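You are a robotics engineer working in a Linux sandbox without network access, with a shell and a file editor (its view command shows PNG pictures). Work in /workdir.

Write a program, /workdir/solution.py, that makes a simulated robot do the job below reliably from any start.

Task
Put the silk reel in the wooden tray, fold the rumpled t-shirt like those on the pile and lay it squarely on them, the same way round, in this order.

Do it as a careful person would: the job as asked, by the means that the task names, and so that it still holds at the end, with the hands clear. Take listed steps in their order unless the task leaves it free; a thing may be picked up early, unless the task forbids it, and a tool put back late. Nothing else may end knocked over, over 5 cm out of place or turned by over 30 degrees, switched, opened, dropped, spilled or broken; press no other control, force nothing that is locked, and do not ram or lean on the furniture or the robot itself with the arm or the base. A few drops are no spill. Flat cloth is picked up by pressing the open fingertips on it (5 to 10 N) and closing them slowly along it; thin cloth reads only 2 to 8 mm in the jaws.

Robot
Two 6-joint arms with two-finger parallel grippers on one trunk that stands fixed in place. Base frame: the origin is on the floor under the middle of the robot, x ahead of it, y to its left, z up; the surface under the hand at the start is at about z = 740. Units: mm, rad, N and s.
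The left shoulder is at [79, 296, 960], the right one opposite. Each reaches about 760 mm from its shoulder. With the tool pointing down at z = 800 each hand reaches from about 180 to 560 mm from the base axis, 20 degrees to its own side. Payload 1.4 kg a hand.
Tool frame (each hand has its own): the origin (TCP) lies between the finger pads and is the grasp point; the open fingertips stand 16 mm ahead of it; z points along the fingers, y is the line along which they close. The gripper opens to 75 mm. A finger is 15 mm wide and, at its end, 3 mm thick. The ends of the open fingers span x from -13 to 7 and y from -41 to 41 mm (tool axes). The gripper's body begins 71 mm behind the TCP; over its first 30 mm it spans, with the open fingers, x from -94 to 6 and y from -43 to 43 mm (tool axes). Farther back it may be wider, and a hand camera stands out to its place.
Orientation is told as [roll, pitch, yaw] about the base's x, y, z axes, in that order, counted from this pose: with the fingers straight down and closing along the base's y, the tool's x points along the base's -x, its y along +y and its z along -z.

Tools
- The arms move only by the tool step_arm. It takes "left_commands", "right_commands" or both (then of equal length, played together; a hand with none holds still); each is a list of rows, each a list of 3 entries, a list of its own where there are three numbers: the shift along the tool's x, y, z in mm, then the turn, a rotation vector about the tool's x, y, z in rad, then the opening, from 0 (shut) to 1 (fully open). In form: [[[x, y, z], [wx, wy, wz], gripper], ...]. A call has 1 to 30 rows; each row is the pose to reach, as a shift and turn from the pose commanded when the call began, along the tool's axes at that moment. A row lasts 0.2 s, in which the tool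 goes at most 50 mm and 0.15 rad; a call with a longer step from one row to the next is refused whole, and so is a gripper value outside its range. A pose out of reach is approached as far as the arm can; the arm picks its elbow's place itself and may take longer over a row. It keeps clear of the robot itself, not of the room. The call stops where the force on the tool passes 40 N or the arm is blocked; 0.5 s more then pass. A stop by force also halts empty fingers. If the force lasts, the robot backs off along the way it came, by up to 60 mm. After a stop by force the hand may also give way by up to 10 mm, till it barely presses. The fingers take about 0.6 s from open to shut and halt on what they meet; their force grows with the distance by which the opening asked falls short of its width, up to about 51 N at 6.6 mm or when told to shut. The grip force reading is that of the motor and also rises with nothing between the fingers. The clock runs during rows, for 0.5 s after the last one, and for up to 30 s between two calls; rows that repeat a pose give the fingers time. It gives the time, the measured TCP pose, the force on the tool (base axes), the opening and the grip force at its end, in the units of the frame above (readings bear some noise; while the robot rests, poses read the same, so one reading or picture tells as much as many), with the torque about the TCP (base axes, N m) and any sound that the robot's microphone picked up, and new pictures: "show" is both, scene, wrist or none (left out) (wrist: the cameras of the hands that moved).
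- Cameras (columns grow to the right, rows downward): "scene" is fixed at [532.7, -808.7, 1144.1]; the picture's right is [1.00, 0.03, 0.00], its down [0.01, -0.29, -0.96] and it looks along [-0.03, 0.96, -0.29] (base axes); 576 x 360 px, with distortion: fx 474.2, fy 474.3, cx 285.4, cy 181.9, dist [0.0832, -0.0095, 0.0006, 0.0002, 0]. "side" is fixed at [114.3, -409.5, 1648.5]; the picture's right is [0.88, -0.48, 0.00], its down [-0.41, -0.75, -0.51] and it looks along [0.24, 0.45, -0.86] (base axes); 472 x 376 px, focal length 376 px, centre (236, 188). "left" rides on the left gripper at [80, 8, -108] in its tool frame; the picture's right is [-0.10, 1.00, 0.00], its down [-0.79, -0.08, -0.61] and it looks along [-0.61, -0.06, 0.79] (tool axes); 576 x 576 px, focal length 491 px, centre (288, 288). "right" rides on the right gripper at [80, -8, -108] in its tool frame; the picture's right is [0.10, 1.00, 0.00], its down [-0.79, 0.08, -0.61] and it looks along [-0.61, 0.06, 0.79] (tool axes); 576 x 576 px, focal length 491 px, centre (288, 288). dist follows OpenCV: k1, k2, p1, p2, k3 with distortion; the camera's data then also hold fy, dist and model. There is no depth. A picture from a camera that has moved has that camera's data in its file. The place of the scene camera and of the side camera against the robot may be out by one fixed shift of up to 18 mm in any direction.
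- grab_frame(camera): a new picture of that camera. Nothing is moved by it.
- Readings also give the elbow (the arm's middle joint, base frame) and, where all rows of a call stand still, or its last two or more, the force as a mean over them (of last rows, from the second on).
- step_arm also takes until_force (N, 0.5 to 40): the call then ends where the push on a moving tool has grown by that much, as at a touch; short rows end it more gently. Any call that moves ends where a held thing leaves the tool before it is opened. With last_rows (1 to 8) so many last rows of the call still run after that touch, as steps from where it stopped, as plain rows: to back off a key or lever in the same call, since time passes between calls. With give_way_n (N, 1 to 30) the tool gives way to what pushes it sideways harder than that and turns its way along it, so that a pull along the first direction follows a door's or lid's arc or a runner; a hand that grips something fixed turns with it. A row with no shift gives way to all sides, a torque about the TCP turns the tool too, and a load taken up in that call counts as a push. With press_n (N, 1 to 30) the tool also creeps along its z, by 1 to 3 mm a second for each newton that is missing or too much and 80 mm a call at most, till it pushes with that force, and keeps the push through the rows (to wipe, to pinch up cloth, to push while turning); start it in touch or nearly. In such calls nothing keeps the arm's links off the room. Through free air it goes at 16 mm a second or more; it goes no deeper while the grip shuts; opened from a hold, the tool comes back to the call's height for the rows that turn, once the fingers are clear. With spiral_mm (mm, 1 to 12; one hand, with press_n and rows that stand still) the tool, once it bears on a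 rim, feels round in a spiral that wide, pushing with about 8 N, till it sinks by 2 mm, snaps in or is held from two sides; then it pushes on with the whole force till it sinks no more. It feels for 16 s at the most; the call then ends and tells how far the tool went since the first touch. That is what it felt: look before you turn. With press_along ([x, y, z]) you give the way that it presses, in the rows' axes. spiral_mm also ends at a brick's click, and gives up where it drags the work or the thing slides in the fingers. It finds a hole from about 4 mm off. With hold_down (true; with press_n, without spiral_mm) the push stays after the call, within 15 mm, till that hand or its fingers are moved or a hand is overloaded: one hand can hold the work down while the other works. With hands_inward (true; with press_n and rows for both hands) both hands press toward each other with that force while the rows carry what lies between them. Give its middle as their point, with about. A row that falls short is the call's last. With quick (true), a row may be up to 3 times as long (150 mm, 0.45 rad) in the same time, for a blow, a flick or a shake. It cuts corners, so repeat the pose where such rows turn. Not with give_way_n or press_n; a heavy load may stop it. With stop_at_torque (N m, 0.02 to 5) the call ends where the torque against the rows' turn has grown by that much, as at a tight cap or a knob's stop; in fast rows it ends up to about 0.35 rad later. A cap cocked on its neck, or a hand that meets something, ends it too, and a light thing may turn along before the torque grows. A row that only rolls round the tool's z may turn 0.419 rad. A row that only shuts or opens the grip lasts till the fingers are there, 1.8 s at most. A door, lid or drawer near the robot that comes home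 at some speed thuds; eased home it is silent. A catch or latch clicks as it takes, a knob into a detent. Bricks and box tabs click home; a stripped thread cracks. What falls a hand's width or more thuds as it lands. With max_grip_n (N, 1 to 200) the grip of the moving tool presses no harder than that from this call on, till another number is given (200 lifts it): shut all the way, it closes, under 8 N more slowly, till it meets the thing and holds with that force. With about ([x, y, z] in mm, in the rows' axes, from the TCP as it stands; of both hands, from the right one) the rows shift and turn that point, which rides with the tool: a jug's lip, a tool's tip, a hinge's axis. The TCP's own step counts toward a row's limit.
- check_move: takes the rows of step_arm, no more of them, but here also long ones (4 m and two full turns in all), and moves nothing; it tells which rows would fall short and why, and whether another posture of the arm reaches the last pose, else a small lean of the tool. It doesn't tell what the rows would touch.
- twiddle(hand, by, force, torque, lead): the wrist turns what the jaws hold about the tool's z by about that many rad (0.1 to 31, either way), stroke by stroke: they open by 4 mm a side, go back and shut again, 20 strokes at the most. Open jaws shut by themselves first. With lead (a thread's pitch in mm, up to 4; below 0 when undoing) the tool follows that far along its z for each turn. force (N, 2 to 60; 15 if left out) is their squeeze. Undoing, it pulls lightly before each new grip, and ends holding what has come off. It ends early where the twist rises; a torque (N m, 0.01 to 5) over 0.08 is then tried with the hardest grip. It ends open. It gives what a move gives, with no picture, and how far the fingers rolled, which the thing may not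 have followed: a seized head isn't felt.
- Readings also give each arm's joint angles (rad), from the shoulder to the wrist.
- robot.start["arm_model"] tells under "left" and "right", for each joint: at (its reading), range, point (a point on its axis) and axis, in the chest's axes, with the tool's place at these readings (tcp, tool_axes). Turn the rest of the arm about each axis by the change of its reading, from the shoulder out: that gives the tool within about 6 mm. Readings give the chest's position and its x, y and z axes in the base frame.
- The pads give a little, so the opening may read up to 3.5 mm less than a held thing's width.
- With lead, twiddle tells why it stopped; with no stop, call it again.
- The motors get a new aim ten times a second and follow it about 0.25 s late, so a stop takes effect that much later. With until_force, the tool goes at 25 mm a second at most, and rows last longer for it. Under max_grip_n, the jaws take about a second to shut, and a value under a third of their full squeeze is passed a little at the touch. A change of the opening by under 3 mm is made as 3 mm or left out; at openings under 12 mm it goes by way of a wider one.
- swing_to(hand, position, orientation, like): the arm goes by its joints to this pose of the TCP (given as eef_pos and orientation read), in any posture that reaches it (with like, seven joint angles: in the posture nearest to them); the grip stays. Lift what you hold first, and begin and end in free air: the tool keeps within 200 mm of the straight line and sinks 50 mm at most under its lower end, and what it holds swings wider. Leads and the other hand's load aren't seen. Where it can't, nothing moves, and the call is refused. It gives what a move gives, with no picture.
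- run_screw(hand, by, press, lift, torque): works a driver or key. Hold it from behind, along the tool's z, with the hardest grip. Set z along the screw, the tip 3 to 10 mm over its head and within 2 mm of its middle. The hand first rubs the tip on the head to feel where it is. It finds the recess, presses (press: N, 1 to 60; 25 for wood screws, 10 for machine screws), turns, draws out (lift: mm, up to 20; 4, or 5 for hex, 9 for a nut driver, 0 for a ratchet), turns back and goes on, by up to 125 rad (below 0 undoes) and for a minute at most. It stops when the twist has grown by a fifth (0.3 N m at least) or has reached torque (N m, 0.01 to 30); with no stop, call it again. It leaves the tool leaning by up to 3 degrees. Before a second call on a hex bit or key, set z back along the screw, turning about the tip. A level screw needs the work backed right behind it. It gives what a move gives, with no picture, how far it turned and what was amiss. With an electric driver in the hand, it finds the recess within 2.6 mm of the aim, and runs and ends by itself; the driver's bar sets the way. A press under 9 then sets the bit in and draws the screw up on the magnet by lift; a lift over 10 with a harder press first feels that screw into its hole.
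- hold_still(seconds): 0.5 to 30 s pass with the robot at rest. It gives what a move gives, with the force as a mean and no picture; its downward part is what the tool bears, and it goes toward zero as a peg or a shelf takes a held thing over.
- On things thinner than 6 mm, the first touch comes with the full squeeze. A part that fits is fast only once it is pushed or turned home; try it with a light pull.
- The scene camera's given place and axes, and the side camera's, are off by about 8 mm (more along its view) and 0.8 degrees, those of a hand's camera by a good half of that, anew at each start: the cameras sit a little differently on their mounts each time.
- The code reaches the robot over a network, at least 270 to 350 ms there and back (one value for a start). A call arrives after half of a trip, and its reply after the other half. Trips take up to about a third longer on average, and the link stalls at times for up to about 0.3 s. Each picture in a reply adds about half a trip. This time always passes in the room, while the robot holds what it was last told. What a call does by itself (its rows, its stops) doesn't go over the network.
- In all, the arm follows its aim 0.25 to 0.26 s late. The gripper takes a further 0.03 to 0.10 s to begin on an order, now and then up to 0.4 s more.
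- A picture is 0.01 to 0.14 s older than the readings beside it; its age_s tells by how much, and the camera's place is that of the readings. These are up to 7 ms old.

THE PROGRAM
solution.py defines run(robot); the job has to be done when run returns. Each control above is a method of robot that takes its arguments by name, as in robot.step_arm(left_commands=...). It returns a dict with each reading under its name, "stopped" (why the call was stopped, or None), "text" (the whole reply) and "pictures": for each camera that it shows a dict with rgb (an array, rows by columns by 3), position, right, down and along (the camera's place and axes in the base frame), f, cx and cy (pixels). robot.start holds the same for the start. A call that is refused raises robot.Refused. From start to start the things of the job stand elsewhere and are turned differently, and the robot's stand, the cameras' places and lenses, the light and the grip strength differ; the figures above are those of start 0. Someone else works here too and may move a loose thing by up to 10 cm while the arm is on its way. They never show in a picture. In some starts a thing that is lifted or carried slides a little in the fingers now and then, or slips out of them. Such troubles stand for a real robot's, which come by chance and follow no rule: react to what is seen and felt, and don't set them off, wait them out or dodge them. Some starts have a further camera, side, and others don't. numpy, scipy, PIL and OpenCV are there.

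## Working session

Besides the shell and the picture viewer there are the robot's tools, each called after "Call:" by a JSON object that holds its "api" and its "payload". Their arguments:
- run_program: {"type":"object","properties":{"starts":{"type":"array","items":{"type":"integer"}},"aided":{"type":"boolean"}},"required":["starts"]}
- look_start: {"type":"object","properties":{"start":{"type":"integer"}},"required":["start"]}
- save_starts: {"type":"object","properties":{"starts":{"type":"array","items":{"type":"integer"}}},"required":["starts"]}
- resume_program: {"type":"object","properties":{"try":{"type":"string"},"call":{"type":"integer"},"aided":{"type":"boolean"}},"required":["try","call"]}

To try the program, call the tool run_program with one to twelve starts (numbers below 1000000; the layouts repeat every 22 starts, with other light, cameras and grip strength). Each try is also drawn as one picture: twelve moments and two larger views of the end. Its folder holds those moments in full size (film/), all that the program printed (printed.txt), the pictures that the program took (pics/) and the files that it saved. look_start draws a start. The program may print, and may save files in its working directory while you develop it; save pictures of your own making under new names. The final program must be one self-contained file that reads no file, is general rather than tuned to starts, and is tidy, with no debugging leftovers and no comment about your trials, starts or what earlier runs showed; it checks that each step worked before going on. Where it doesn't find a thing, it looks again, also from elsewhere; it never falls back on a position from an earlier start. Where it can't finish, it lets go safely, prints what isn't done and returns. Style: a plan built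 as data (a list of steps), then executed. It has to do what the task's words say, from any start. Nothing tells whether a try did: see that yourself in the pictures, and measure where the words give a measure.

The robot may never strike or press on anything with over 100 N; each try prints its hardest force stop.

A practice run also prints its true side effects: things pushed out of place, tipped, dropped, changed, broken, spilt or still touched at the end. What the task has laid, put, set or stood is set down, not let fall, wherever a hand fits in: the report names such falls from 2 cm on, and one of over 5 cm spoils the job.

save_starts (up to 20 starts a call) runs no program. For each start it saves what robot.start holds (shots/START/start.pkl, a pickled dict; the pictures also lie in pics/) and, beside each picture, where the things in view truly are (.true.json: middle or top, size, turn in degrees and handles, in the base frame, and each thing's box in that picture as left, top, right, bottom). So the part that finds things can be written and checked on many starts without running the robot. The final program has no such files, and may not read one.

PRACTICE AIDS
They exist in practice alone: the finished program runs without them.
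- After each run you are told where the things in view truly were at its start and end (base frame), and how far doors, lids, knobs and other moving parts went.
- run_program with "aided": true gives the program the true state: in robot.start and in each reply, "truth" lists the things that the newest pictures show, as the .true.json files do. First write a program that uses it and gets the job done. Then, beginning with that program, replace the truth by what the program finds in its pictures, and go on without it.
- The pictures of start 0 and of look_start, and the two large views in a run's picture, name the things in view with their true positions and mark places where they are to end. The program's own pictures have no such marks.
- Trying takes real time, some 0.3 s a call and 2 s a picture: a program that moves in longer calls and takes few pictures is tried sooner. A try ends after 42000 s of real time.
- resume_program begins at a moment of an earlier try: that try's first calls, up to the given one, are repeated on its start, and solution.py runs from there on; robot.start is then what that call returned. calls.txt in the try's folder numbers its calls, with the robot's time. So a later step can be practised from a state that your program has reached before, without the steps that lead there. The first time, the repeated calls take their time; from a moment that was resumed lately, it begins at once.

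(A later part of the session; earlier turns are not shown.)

View /workdir/dev/t.png

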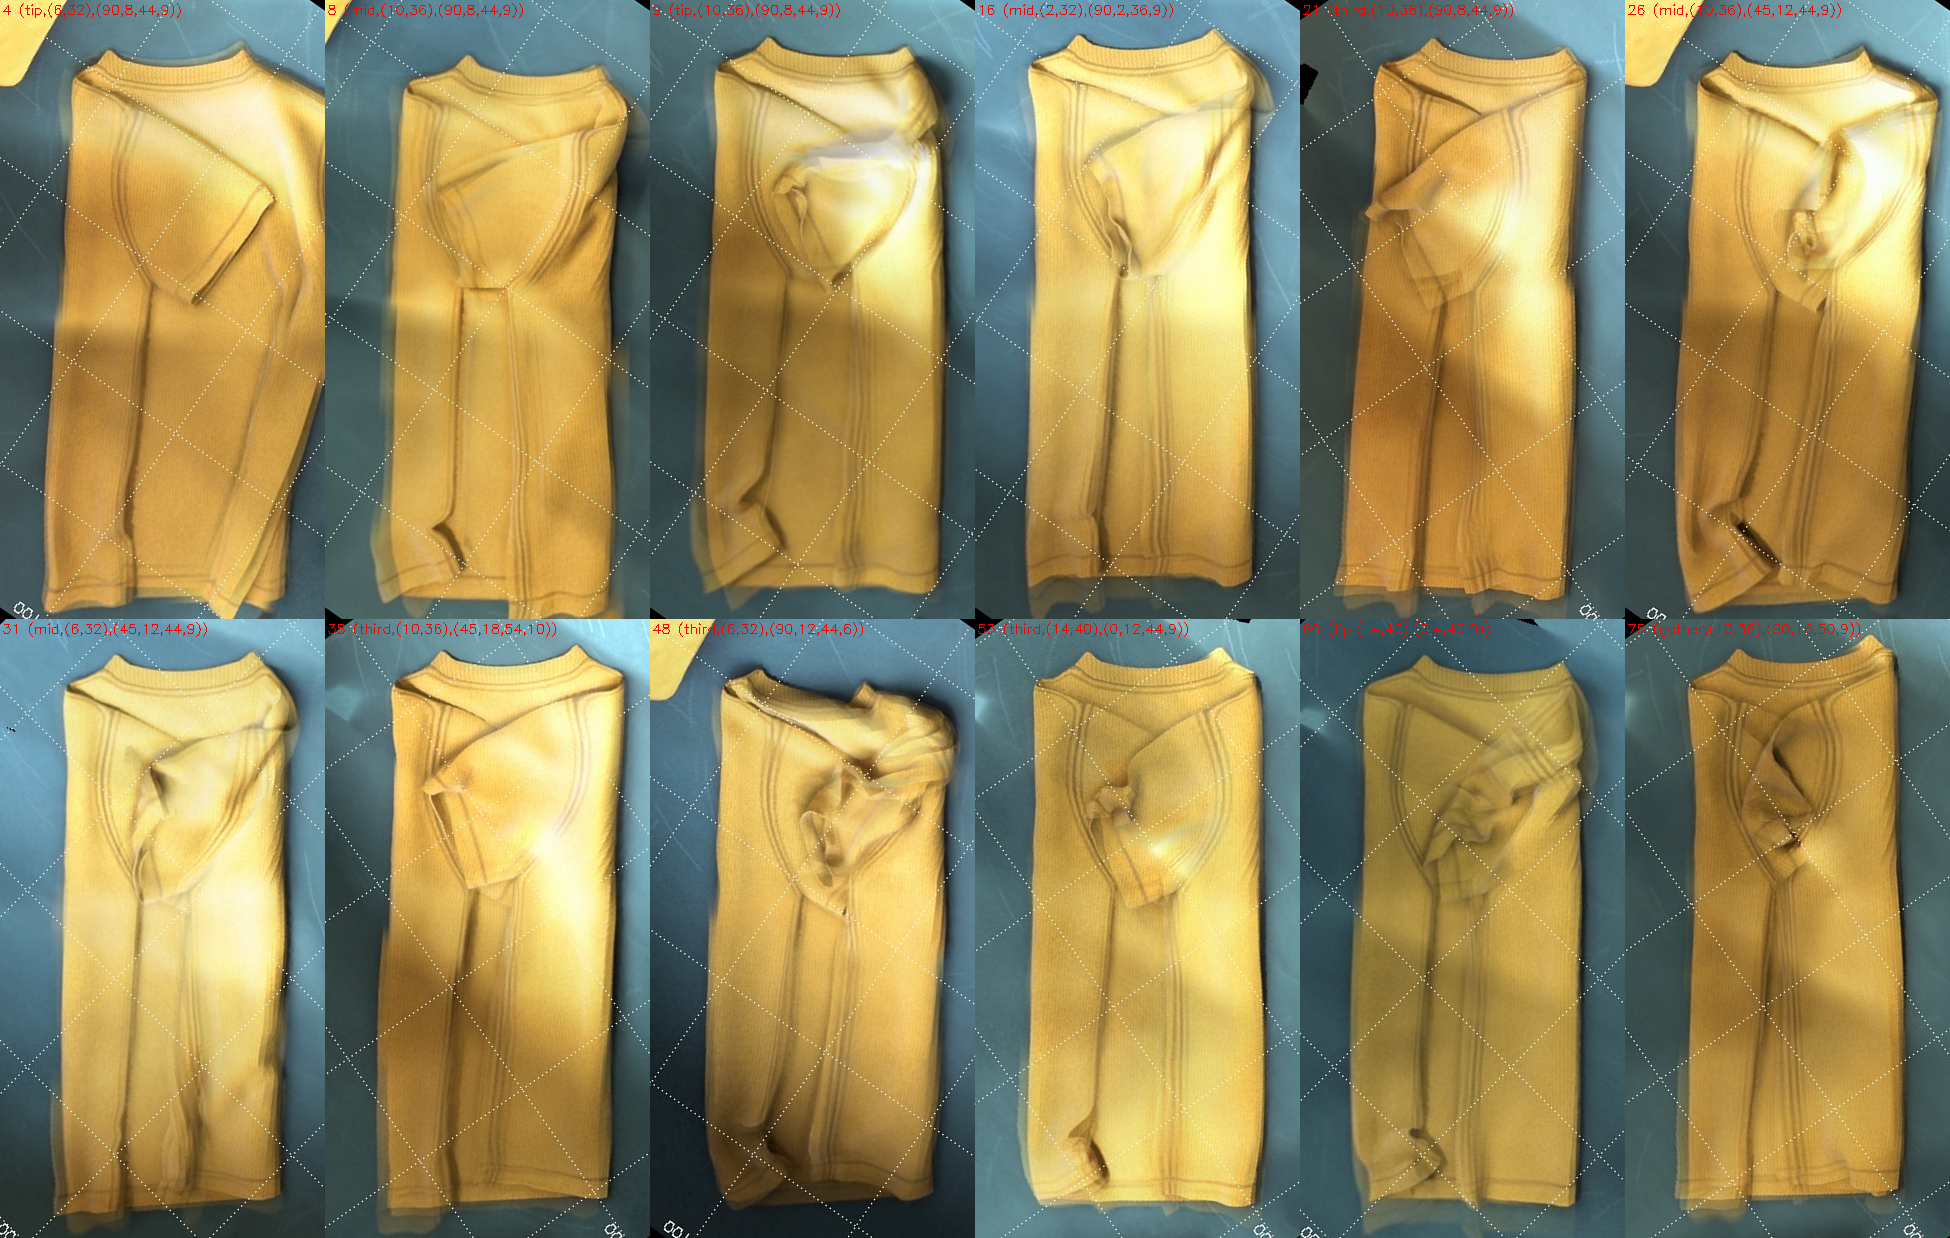

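```bash
cd /workdir/dev; ls -la . src; wc -l src/* *.py; cat build.sh
```

```text
.:
total 28004
drwxr-xr-x 4 agent agent    4096 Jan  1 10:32 .
drwxr-xr-x 7 agent agent    4096 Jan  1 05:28 ..
-rw-r--r-- 1 agent agent    1587 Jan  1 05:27 base0.py
-rw-r--r-- 1 agent agent    3240 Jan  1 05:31 bot1.py
-rwxr-xr-x 1 agent agent     279 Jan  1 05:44 build.sh
-rw-r--r-- 1 agent agent     321 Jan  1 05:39 cal0.py
-rw-r--r-- 1 agent agent    5626 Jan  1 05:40 cal1.py
-rw-r--r-- 1 agent agent     508 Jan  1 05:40 cal2.py
-rw-r--r-- 1 agent agent 4391483 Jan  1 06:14 col.pkl
-rw-r--r-- 1 agent agent    1423 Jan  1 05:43 col.py
-rw-r--r-- 1 agent agent    2296 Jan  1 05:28 exp1.py
-rw-r--r-- 1 agent agent    8324 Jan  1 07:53 exp10.py
-rw-r--r-- 1 agent agent   12919 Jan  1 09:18 exp11.py
-rw-r--r-- 1 agent agent    8053 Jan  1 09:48 exp12.py
-rw-r--r-- 1 agent agent     730 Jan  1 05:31 exp2.py
-rw-r--r-- 1 agent agent     960 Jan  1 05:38 exp3.py
-rw-r--r-- 1 agent agent    3973 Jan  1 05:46 exp4.py
-rw-r--r-- 1 agent agent    3700 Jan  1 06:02 exp5.py
-rw-r--r-- 1 agent agent    3969 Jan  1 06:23 exp6.py
-rw-r--r-- 1 agent agent    1443 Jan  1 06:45 exp7.py
-rw-r--r-- 1 agent agent    3743 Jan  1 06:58 exp8.py
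-rw-r--r-- 1 agent agent    4616 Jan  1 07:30 exp9.py
-rw-r--r-- 1 agent agent    2828 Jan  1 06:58 fake.py
-rw-r--r-- 1 agent agent     895 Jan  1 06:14 fitcol.py
-rw-r--r-- 1 agent agent    2409 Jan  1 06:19 fitcol2.py
-rw-r--r-- 1 agent agent     940 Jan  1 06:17 fitcol3.py
-rw-r--r-- 1 agent agent  132735 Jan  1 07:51 geo.pkl
-rw-r--r-- 1 agent agent  334599 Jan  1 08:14 geo0.pkl
-rw-r--r-- 1 agent agent  334600 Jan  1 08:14 geo1.pkl
-rw-r--r-- 1 agent agent    3082 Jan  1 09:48 harness.py
-rw-r--r-- 1 agent agent     832 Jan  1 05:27 kin0.py
-rw-r--r-- 1 agent agent     876 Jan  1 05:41 kp.py
-rw-r--r-- 1 agent agent   19393 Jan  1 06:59 layouts.json
-rw-r--r-- 1 agent agent   61266 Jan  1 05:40 m_005_start2.pkl
-rw-r--r-- 1 agent agent   44706 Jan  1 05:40 m_005_start3.pkl
-rw-r--r-- 1 agent agent   66891 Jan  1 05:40 m_005_start37.pkl
-rw-r--r-- 1 agent agent   46434 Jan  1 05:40 m_005_start9.pkl
-rw-r--r-- 1 agent agent     413 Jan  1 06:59 mktruth.py
-rw-r--r-- 1 agent agent     576 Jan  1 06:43 mm.py
-rw-r--r-- 1 agent agent     890 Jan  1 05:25 mont.py
drwxr-xr-x 3 agent agent    4096 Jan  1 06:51 old
-rw-r--r-- 1 agent agent    1877 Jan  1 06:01 rec.py
-rw-r--r-- 1 agent agent     514 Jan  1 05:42 room.py
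-rw-r--r-- 1 agent agent 3555737 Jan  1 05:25 scene0.png
-rw-r--r-- 1 agent agent 3543046 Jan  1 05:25 scene1.png
-rw-r--r-- 1 agent agent     718 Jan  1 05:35 show.py
-rw-r--r-- 1 agent agent 3311957 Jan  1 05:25 side0.png
-rw-r--r-- 1 agent agent 3373476 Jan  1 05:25 side1.png
drwxr-xr-x 2 agent agent    4096 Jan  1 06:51 src
-rw-r--r-- 1 agent agent     726 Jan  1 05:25 summ.py
-rw-r--r-- 1 agent agent 3850928 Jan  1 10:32 t.png
-rw-r--r-- 1 agent agent  750846 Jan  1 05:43 t2.png
-rw-r--r-- 1 agent agent  249906 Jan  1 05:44 t_005_start2.png
-rw-r--r-- 1 agent agent  259970 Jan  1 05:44 t_005_start3.png
-rw-r--r-- 1 agent agent  214457 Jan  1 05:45 t_005_start37.png
-rw-r--r-- 1 agent agent  243010 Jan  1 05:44 t_005_start9.png
-rw-r--r-- 1 agent agent     732 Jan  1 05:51 tc.py
-rw-r--r-- 1 agent agent    1289 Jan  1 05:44 tcal.py
-rw-r--r-- 1 agent agent     805 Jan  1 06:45 tfail.py
-rw-r--r-- 1 agent agent    1427 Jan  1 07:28 tfail2.py
-rw-r--r-- 1 agent agent    1483 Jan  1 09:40 tfail3.py
-rw-r--r-- 1 agent agent    1232 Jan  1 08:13 tgeo.py
-rw-r--r-- 1 agent agent    1497 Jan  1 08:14 tgeo2.py
-rw-r--r-- 1 agent agent    1391 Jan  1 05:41 tips.py
-rw-r--r-- 1 agent agent    1158 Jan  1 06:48 tk.py
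-rw-r--r-- 1 agent agent     291 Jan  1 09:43 tplace.py
-rw-r--r-- 1 agent agent    2318 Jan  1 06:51 tplan.py
-rw-r--r-- 1 agent agent    1280 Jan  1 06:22 tpost.py
-rw-r--r-- 1 agent agent    1065 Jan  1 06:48 tsag.py
-rw-r--r-- 1 agent agent    1317 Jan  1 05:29 vis.py
-rw-r--r-- 1 agent agent 3576807 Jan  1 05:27 w.png
-rw-r--r-- 1 agent agent    8909 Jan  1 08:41 xcommon.py
-rw-r--r-- 1 agent agent    4307 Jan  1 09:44 xfold.py
-rw-r--r-- 1 agent agent    1103 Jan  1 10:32 zs.py

src:
total 52
drwxr-xr-x 2 agent agent 4096 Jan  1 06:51 .
drwxr-xr-x 4 agent agent 4096 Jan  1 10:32 ..
-rw-r--r-- 1 agent agent  546 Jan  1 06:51 00_head.py
-rw-r--r-- 1 agent agent 4613 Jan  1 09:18 10_geometry.py
-rw-r--r-- 1 agent agent 7567 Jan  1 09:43 12_paths.py
-rw-r--r-- 1 agent agent 3429 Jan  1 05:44 20_views.py
-rw-r--r-- 1 agent agent 7195 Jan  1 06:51 30_calib.py
-rw-r--r-- 1 agent agent 7432 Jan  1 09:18 40_rig.py
-rw-r--r-- 1 agent agent 2039 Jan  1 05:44 50_map.py
    25 src/00_head.py
   129 src/10_geometry.py
   140 src/12_paths.py
    66 src/20_views.py
   134 src/30_calib.py
   149 src/40_rig.py
    56 src/50_map.py
    33 base0.py
    62 bot1.py
     8 cal0.py
   105 cal1.py
    12 cal2.py
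    24 col.py
    41 exp1.py
   101 exp10.py
   148 exp11.py
    88 exp12.py
    15 exp2.py
    14 exp3.py
    58 exp4.py
    54 exp5.py
    51 exp6.py
    27 exp7.py
    45 exp8.py
    47 exp9.py
    40 fake.py
    16 fitcol.py
    38 fitcol2.py
    16 fitcol3.py
    50 harness.py
    19 kin0.py
    14 kp.py
    10 mktruth.py
    12 mm.py
    15 mont.py
    35 rec.py
     9 room.py
    15 show.py
    13 summ.py
    16 tc.py
    18 tcal.py
    13 tfail.py
    24 tfail2.py
    26 tfail3.py
    18 tgeo.py
    17 tgeo2.py
    25 tips.py
    20 tk.py
     7 tplace.py
    32 tplan.py
    20 tpost.py
    18 tsag.py
    23 vis.py
   131 xcommon.py
    56 xfold.py
    13 zs.py
  2411 total
#!/bin/bash
# usage: build.sh [experiment files...]; without any, the final program
cd /workdir/dev
if [ $# -eq 0 ]; then cat src/*.py > ../solution.py; else cat src/*.py harness.py "$@" > ../solution.py; fi
python3 -c "import ast;ast.parse(open('/workdir/solution.py').read())"
```

```bash
cd /workdir/dev; cat src/00_head* src/10_geometry* src/12_paths*
```

```text
"""Put the silk reel in the tray, fold the t-shirt and lay it on the pile."""
from collections import namedtuple

import cv2
import numpy as np
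from scipy.linalg import block_diag
from scipy.optimize import least_squares
from scipy.spatial.transform import Rotation

cv2.setNumThreads(1)

HANDS = ("left", "right")
SIDE = {"left": 1.0, "right": -1.0}
OTHER = {"left": "right", "right": "left"}
TABLE_Z = 740.0
OPEN = 75.0


class Trouble(Exception):
    """A step cannot be finished."""


class Stopped(Trouble):
    """A move was cut short."""


# ---------------------------------------------------------------- geometry and kinematics

Pose = namedtuple("Pose", "p R")
DOWN = np.diag([-1.0, 1.0, -1.0])
TIP = np.array([-2.0, 0.0, 16.0])            # middle between the fingertips, from the TCP in tool axes
WRIST_TO_TIP = TIP + [44.0, 0.0, 166.3]
UPPER_ARM, FOREARM = 264.0, np.hypot(245.0, 60.0)
LINK_OFFSETS = np.array([(0, 0, 0), (20, 0, 0), (0, 0, UPPER_ARM), (245, 0, 60), (0, 0, -74), (0, 0, 0)])
JOINT_AXES = (2, 1, 1, 1, 0, 2)
JOINT_ZEROS = np.array([0, 0, -np.pi / 2, -np.pi / 2, 0, 0])
JOINT_LOW = np.array([-2.55, -1.50, 0.30, -1.55, -1.55, -2.07])
JOINT_HIGH = np.array([2.55, 2.02, 3.02, 1.55, 1.55, 2.07])


def turned(axis, angle):
    """The turn about a base axis (0, 1 or 2), for one angle or an array of them."""
    i, j = (axis + 1) % 3, (axis + 2) % 3
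    R = np.zeros(np.shape(angle) + (3, 3))
    R[..., axis, axis] = 1
    R[..., i, i] = R[..., j, j] = np.cos(angle)
    R[..., j, i], R[..., i, j] = np.sin(angle), -np.sin(angle)
    return R


def rotvec(R):
    return Rotation.from_matrix(R).as_rotvec()


def norm(v):
    return float(np.linalg.norm(v))


def unit(v):
    return np.asarray(v, float) / max(norm(v), 1e-9)


def wrap(a):
    return (a + np.pi) % (2 * np.pi) - np.pi


def heading(v):
    return np.arctan2(np.asarray(v)[..., 1], np.asarray(v)[..., 0])


def direction(a):
    return np.array([np.cos(a), np.sin(a)])


def resampled(track, times, new_times):
    return np.column_stack([np.interp(new_times, times, column) for column in np.transpose(track)])


def at_height(xy, h):
    """The point h mm over the table at xy."""
    return np.array([xy[0], xy[1], TABLE_Z + h])


def shoulder(hand):
    return np.array([60.0, 300.0 * SIDE[hand], 960.0])


def azimuth(hand, p):
    return heading(np.asarray(p)[:2] - shoulder(hand)[:2])


def reach(hand, p):
    return norm(np.asarray(p)[:2] - shoulder(hand)[:2])


def attitude(yaw, tilt=0.0):
    """Fingers down, the camera facing along yaw, then the fingertips swung out that way by tilt."""
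    return turned(2, yaw) @ turned(1, -np.asarray(tilt)) @ DOWN


def angles_of(R):
    """The yaw and the tilt of an attitude."""
    yaw = wrap(heading(R[:, 1]) - np.pi / 2)
    return yaw, np.arctan2(R[:2, 2] @ direction(yaw), -R[2, 2])


def forward(hand, q):
    """The fingertips' pose at joint angles q (one set or many), with each link's origin and axes."""
    p, R = shoulder(hand) + np.zeros(q.shape[:-1] + (3,)), np.eye(3)
    origins, frames = [], []
    for joint, axis in enumerate(JOINT_AXES):
        p = p + R @ LINK_OFFSETS[joint]
        R = R @ turned(axis, q[..., joint] + JOINT_ZEROS[joint])
        origins.append(p)
        frames.append(R)
    return Pose(p + R @ DOWN @ WRIST_TO_TIP, R @ DOWN), origins, frames


def inverse(hand, pose):
    """The joint angles for a fingertip pose; a pose too far away gives a stretched arm."""
    w = pose.p - pose.R @ WRIST_TO_TIP - shoulder(hand)
    swing = heading(w)
    A = turned(2, -swing) @ pose.R
    lean = np.arcsin(np.clip(A[1, 2], -1, 1))
    pitch = np.arctan2(-A[0, 2], -A[2, 2])
    G = turned(0, -lean) @ turned(1, -pitch) @ A @ DOWN
    r, z = np.hypot(w[0], w[1]) - 20 + 74 * np.sin(pitch), w[2] + 74 * np.cos(pitch)
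    bend = np.arccos(np.clip((r * r + z * z - UPPER_ARM ** 2 - FOREARM ** 2) / (2 * UPPER_ARM * FOREARM), -1, 1))
    lift = np.arctan2(r, z) - np.arctan2(FOREARM * np.sin(bend), UPPER_ARM + FOREARM * np.cos(bend))
    elbow = bend + np.arctan2(60, 245)
    return np.array([swing, lift, elbow, pitch + np.pi - lift - elbow, lean, heading(G[:, 0])])


def load_torques(origins, frames, point, weight):
    """The torque (N m) about each joint of a weight (N) that hangs at a point."""
    torques = []
    for origin, frame, axis in zip(origins, frames, JOINT_AXES):
        lever = point - origin
        torques.append(lever[..., 0] * frame[..., 1, axis] - lever[..., 1] * frame[..., 0, axis])
    return 1e-3 * weight * np.stack(torques, axis=-1)


def weight_torques(hand, q):
    """The torque of the arm's own weight about each joint."""
    tool, origins, frames = forward(hand, q)
    parts = ((11.8, (origins[1] + origins[2]) / 2, 1), (9.8, (origins[2] + origins[3]) / 2, 2),
             (13.7, origins[4] + 60 * tool.R[..., 2], 4))
    return sum(load_torques(origins, frames, centre, weight) * (np.arange(6) <= last) for weight, centre, last in parts)


def bent(q, torques, errors):
    """The angles at which the links truly stand when the joints read q."""
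    return q + errors[:6] + torques * [0, errors[6], errors[7], errors[8], errors[8], 0]


# ---------------------------------------------------------------- planning the way of both arms
# A goal is a place for the fingertips with a wished yaw, tilt and roll (the left fingertip higher than the right).
# Its slack tells how much each may be missed: mm across, mm in height, and rad of yaw, tilt and roll.

Goal = namedtuple("Goal", "p yaw tilt slack roll", defaults=(0.0,))
ROAM, LOOK = (60, 12, 2.0, 1.5, 2.0), (8, 8, 0.08, 0.05, 0.2)
CARRY, LEVEL = (0.7, 0.7, 0.5, 0.6, 1.0), (0.5, 0.5, 0.2, 0.3, 0.01)
KNOT_SPACING, JOINT_STEP, WRIST_TURN = 35.0, 0.3, 1.85
PLATFORM_FRONT, PLATFORM_Z, PLATFORM_HALF = 165.0, 845.5, 26.5

# An arm as balls (link, x, y, z, radius): the hand with its camera, the wrist, the forearm and the upper arm.
BALLS = np.array([(5, -36, 0, -146, 24), (5, -39, 42, -91, 14), (5, -39, -42, -91, 14), (5, 41, 48, -98, 20),
                  (5, 41, -48, -98, 20), (5, 0, 0, -51, 32), (5, 0, 0, 0, 34), (5, -64, 0, -53, 10),
                  (5, -122, 0, -44, 18), (4, 55, 0, 0, 38), (4, 106, 0, 0, 42), (3, 0, 0, 0, 44)]
                 + [(2, x, 0, 60, 36) for x in (200, 155, 110, 65, 20)]
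                 + [(1, 0, 0, z, 45) for z in (50, 105, 160, 215)] + [(2, 0, 0, 0, 56)], float)
RADII = BALLS[:, 4]
HAND_PART, UPPER_PART = slice(1, 10), slice(17, 21)


def ball_centres(hand, q):
    _, origins, frames = forward(hand, q)
    return np.stack([origins[int(ball[0])] + frames[int(ball[0])] @ ball[1:4] for ball in BALLS], axis=-2)


def ball_gaps(a, b, radii_a, radii_b):
    """For each ball of a, the gap to the nearest ball of b."""
    squares = (a * a).sum(axis=-1)[..., None] + (b * b).sum(axis=-1)[..., None, :] - 2 * a @ b.swapaxes(-1, -2)
    return (np.sqrt(np.maximum(squares, 1e-6)) - radii_b).min(axis=-1) - radii_a


def crowding(room, wanted, scale):
    return (np.maximum(wanted - room, 0) / scale) ** 2


def shortcomings(arms, q, goals, margin):
    """How badly the joint angles (..., knot, hand, joint) miss the goals or crowd joint ends and obstacles."""
    terms, centres = [], []
    for index, hand in enumerate(HANDS):
        own, goal = q[..., index, :], goals[hand]
        tip = arms[hand].true_pose(own)
        terms += [(tip.p - goal.p) / goal.slack[:, [0, 0, 1]],
                  (wrap(heading(tip.R[..., 1]) - np.pi / 2 - goal.yaw) / goal.slack[:, 2])[..., None],
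                  (tip.R[..., 2] - attitude(goal.yaw, goal.tilt)[..., 2]) / goal.slack[:, 3:4],
                  ((tip.R[..., 2, 1] - goal.roll) / goal.slack[:, 4])[..., None],
                  crowding(np.minimum(own - JOINT_LOW, JOINT_HIGH - own), 0.14 + margin / 300, 0.035),
                  crowding(own[..., 2:3], 0.9, 0.4)]
        centres.append(ball_centres(hand, own))
        near, radii = centres[-1][..., HAND_PART, :], RADII[HAND_PART]
        ahead, beside = near[..., 0] - PLATFORM_FRONT, abs(near[..., 2] - PLATFORM_Z) - PLATFORM_HALF
        to_platform = np.hypot(np.maximum(ahead, 0), np.maximum(beside, 0)) + np.minimum(np.maximum(ahead, beside), 0)
        to_arm = ball_gaps(near, centres[-1][..., UPPER_PART, :], radii, RADII[UPPER_PART])
        terms += [crowding(gap, wanted + margin, scale) for gap, wanted, scale in
                  ((to_platform - radii, 24, 7), (to_arm, 30, 10), (near[..., 2] - radii - TABLE_Z, 40, 10))]
    apart = 40 + margin + 0.4 * np.maximum(*(goals[hand].slack[:, :1] for hand in HANDS))
    return np.concatenate(terms + [crowding(ball_gaps(*centres, RADII, RADII), apart, 10)], axis=-1)


def within_turn(hand, goal):
    """The goal with no more of its yaw than the wrist can give."""
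    outward = azimuth(hand, goal.p)
    return goal._replace(yaw=np.clip(goal.yaw, outward - WRIST_TURN, outward + WRIST_TURN))


def knots_through(arms, stations, way):
    """Goals at short steps from where the hands are through the stations; a hand left out stays."""
    last = {hand: arms[hand].goal for hand in HANDS}
    knots = {hand: [] for hand in HANDS}
    for station in stations:
        ends = {hand: within_turn(hand, station.get(hand, last[hand])) for hand in HANDS}
        count = max(int(norm(ends[hand].p - last[hand].p) / KNOT_SPACING + abs(ends[hand].yaw - last[hand].yaw) / 0.4)
                    for hand in HANDS) + 1
        for hand in HANDS:
            a, b = last[hand], ends[hand]
            for s in np.arange(1, count + 1) / count:
                slack = way if way and s < 1 and hand in station else b.slack
                knots[hand].append(Goal(*(u + (v - u) * s for u, v in zip(a[:3], b[:3])), slack, b.roll))
        last = ends
    return knots


def first_guess(hand, goal):
    """Joint angles for a goal, with the fingers swung outward as far as reach demands."""
    outward = azimuth(hand, goal.p)
    for swing in np.arange(0, 1.6, 0.1):
        R = turned(2, outward) @ turned(1, -swing) @ turned(2, -outward) @ attitude(goal.yaw, goal.tilt)
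        q = inverse(hand, Pose(goal.p, R))
        if q[2] > 0.7 and q[3] < 1.45:
            break
    return np.clip(q, JOINT_LOW + 0.2, JOINT_HIGH - 0.1)


def smooth_path(arms, knots, margin=0.0):
    """The joint angles (knot, hand, joint) that best meet the knots on a smooth way from the present ones."""
    goals = {hand: Goal(*map(np.array, zip(*knots[hand]))) for hand in HANDS}
    q = np.array([[first_guess(hand, goal) for goal in knots[hand]] for hand in HANDS]).swapaxes(0, 1)
    start, count = np.array([[arms[hand].q for hand in HANDS]]), len(q)
    steps = np.kron(np.eye(count) - np.eye(count, k=-1), np.eye(12)) / JOINT_STEP
    stiffness, nudges = steps.T @ steps, 1e-5 * np.eye(13, 12, k=-1).reshape(13, 1, 2, 6)

    def cost(path):
        return np.sum(shortcomings(arms, path, goals, margin) ** 2) + np.sum((steps @ (path - start).ravel()) ** 2)

    best, damping = cost(q), 30.0
    for _ in range(60):
        misses = shortcomings(arms, q + nudges, goals, margin)
        slopes = (misses[1:] - misses[0]).swapaxes(0, 1) / 1e-5
        curvature = block_diag(*(slopes @ slopes.swapaxes(1, 2))) + stiffness
        gradient = (slopes @ misses[0][..., None]).ravel() + stiffness @ (q - start).ravel()
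        while damping < 1e8:
            trial = q - np.linalg.solve(curvature + damping * np.eye(q.size), gradient).reshape(q.shape)
            if cost(trial) < best:
                break
            damping *= 4
        else:
            break
        gain, q, damping = best - cost(trial), trial, damping / 3
        best -= gain
        if gain < 0.002 * count and damping < 100:
            break
    return q


def strains(arms, stations):
    """For each of many stations, how badly the best posture of both arms meets it."""
    goals = {hand: Goal(*map(np.array, zip(*(station[hand] for station in stations)))) for hand in HANDS}
    q = np.array([[first_guess(hand, station[hand]) for hand in HANDS] for station in stations])
    nudges, damping = 1e-5 * np.eye(13, 12, k=-1).reshape(13, 1, 2, 6), np.full(len(q), 30.0)
    best = np.sum(shortcomings(arms, q, goals, 0) ** 2, axis=1)
    for _ in range(14):
        misses = shortcomings(arms, q + nudges, goals, 0)
        slopes = (misses[1:] - misses[0]).swapaxes(0, 1) / 1e-5
        curvature = slopes @ slopes.swapaxes(1, 2) + damping[:, None, None] * np.eye(12)
        trial = q - np.linalg.solve(curvature, slopes @ misses[0][..., None]).reshape(q.shape)
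        cost = np.sum(shortcomings(arms, trial, goals, 0) ** 2, axis=1)
        better = cost < best
        q[better], best[better] = trial[better], cost[better]
        damping *= np.where(better, 0.4, 8)
    return best
```

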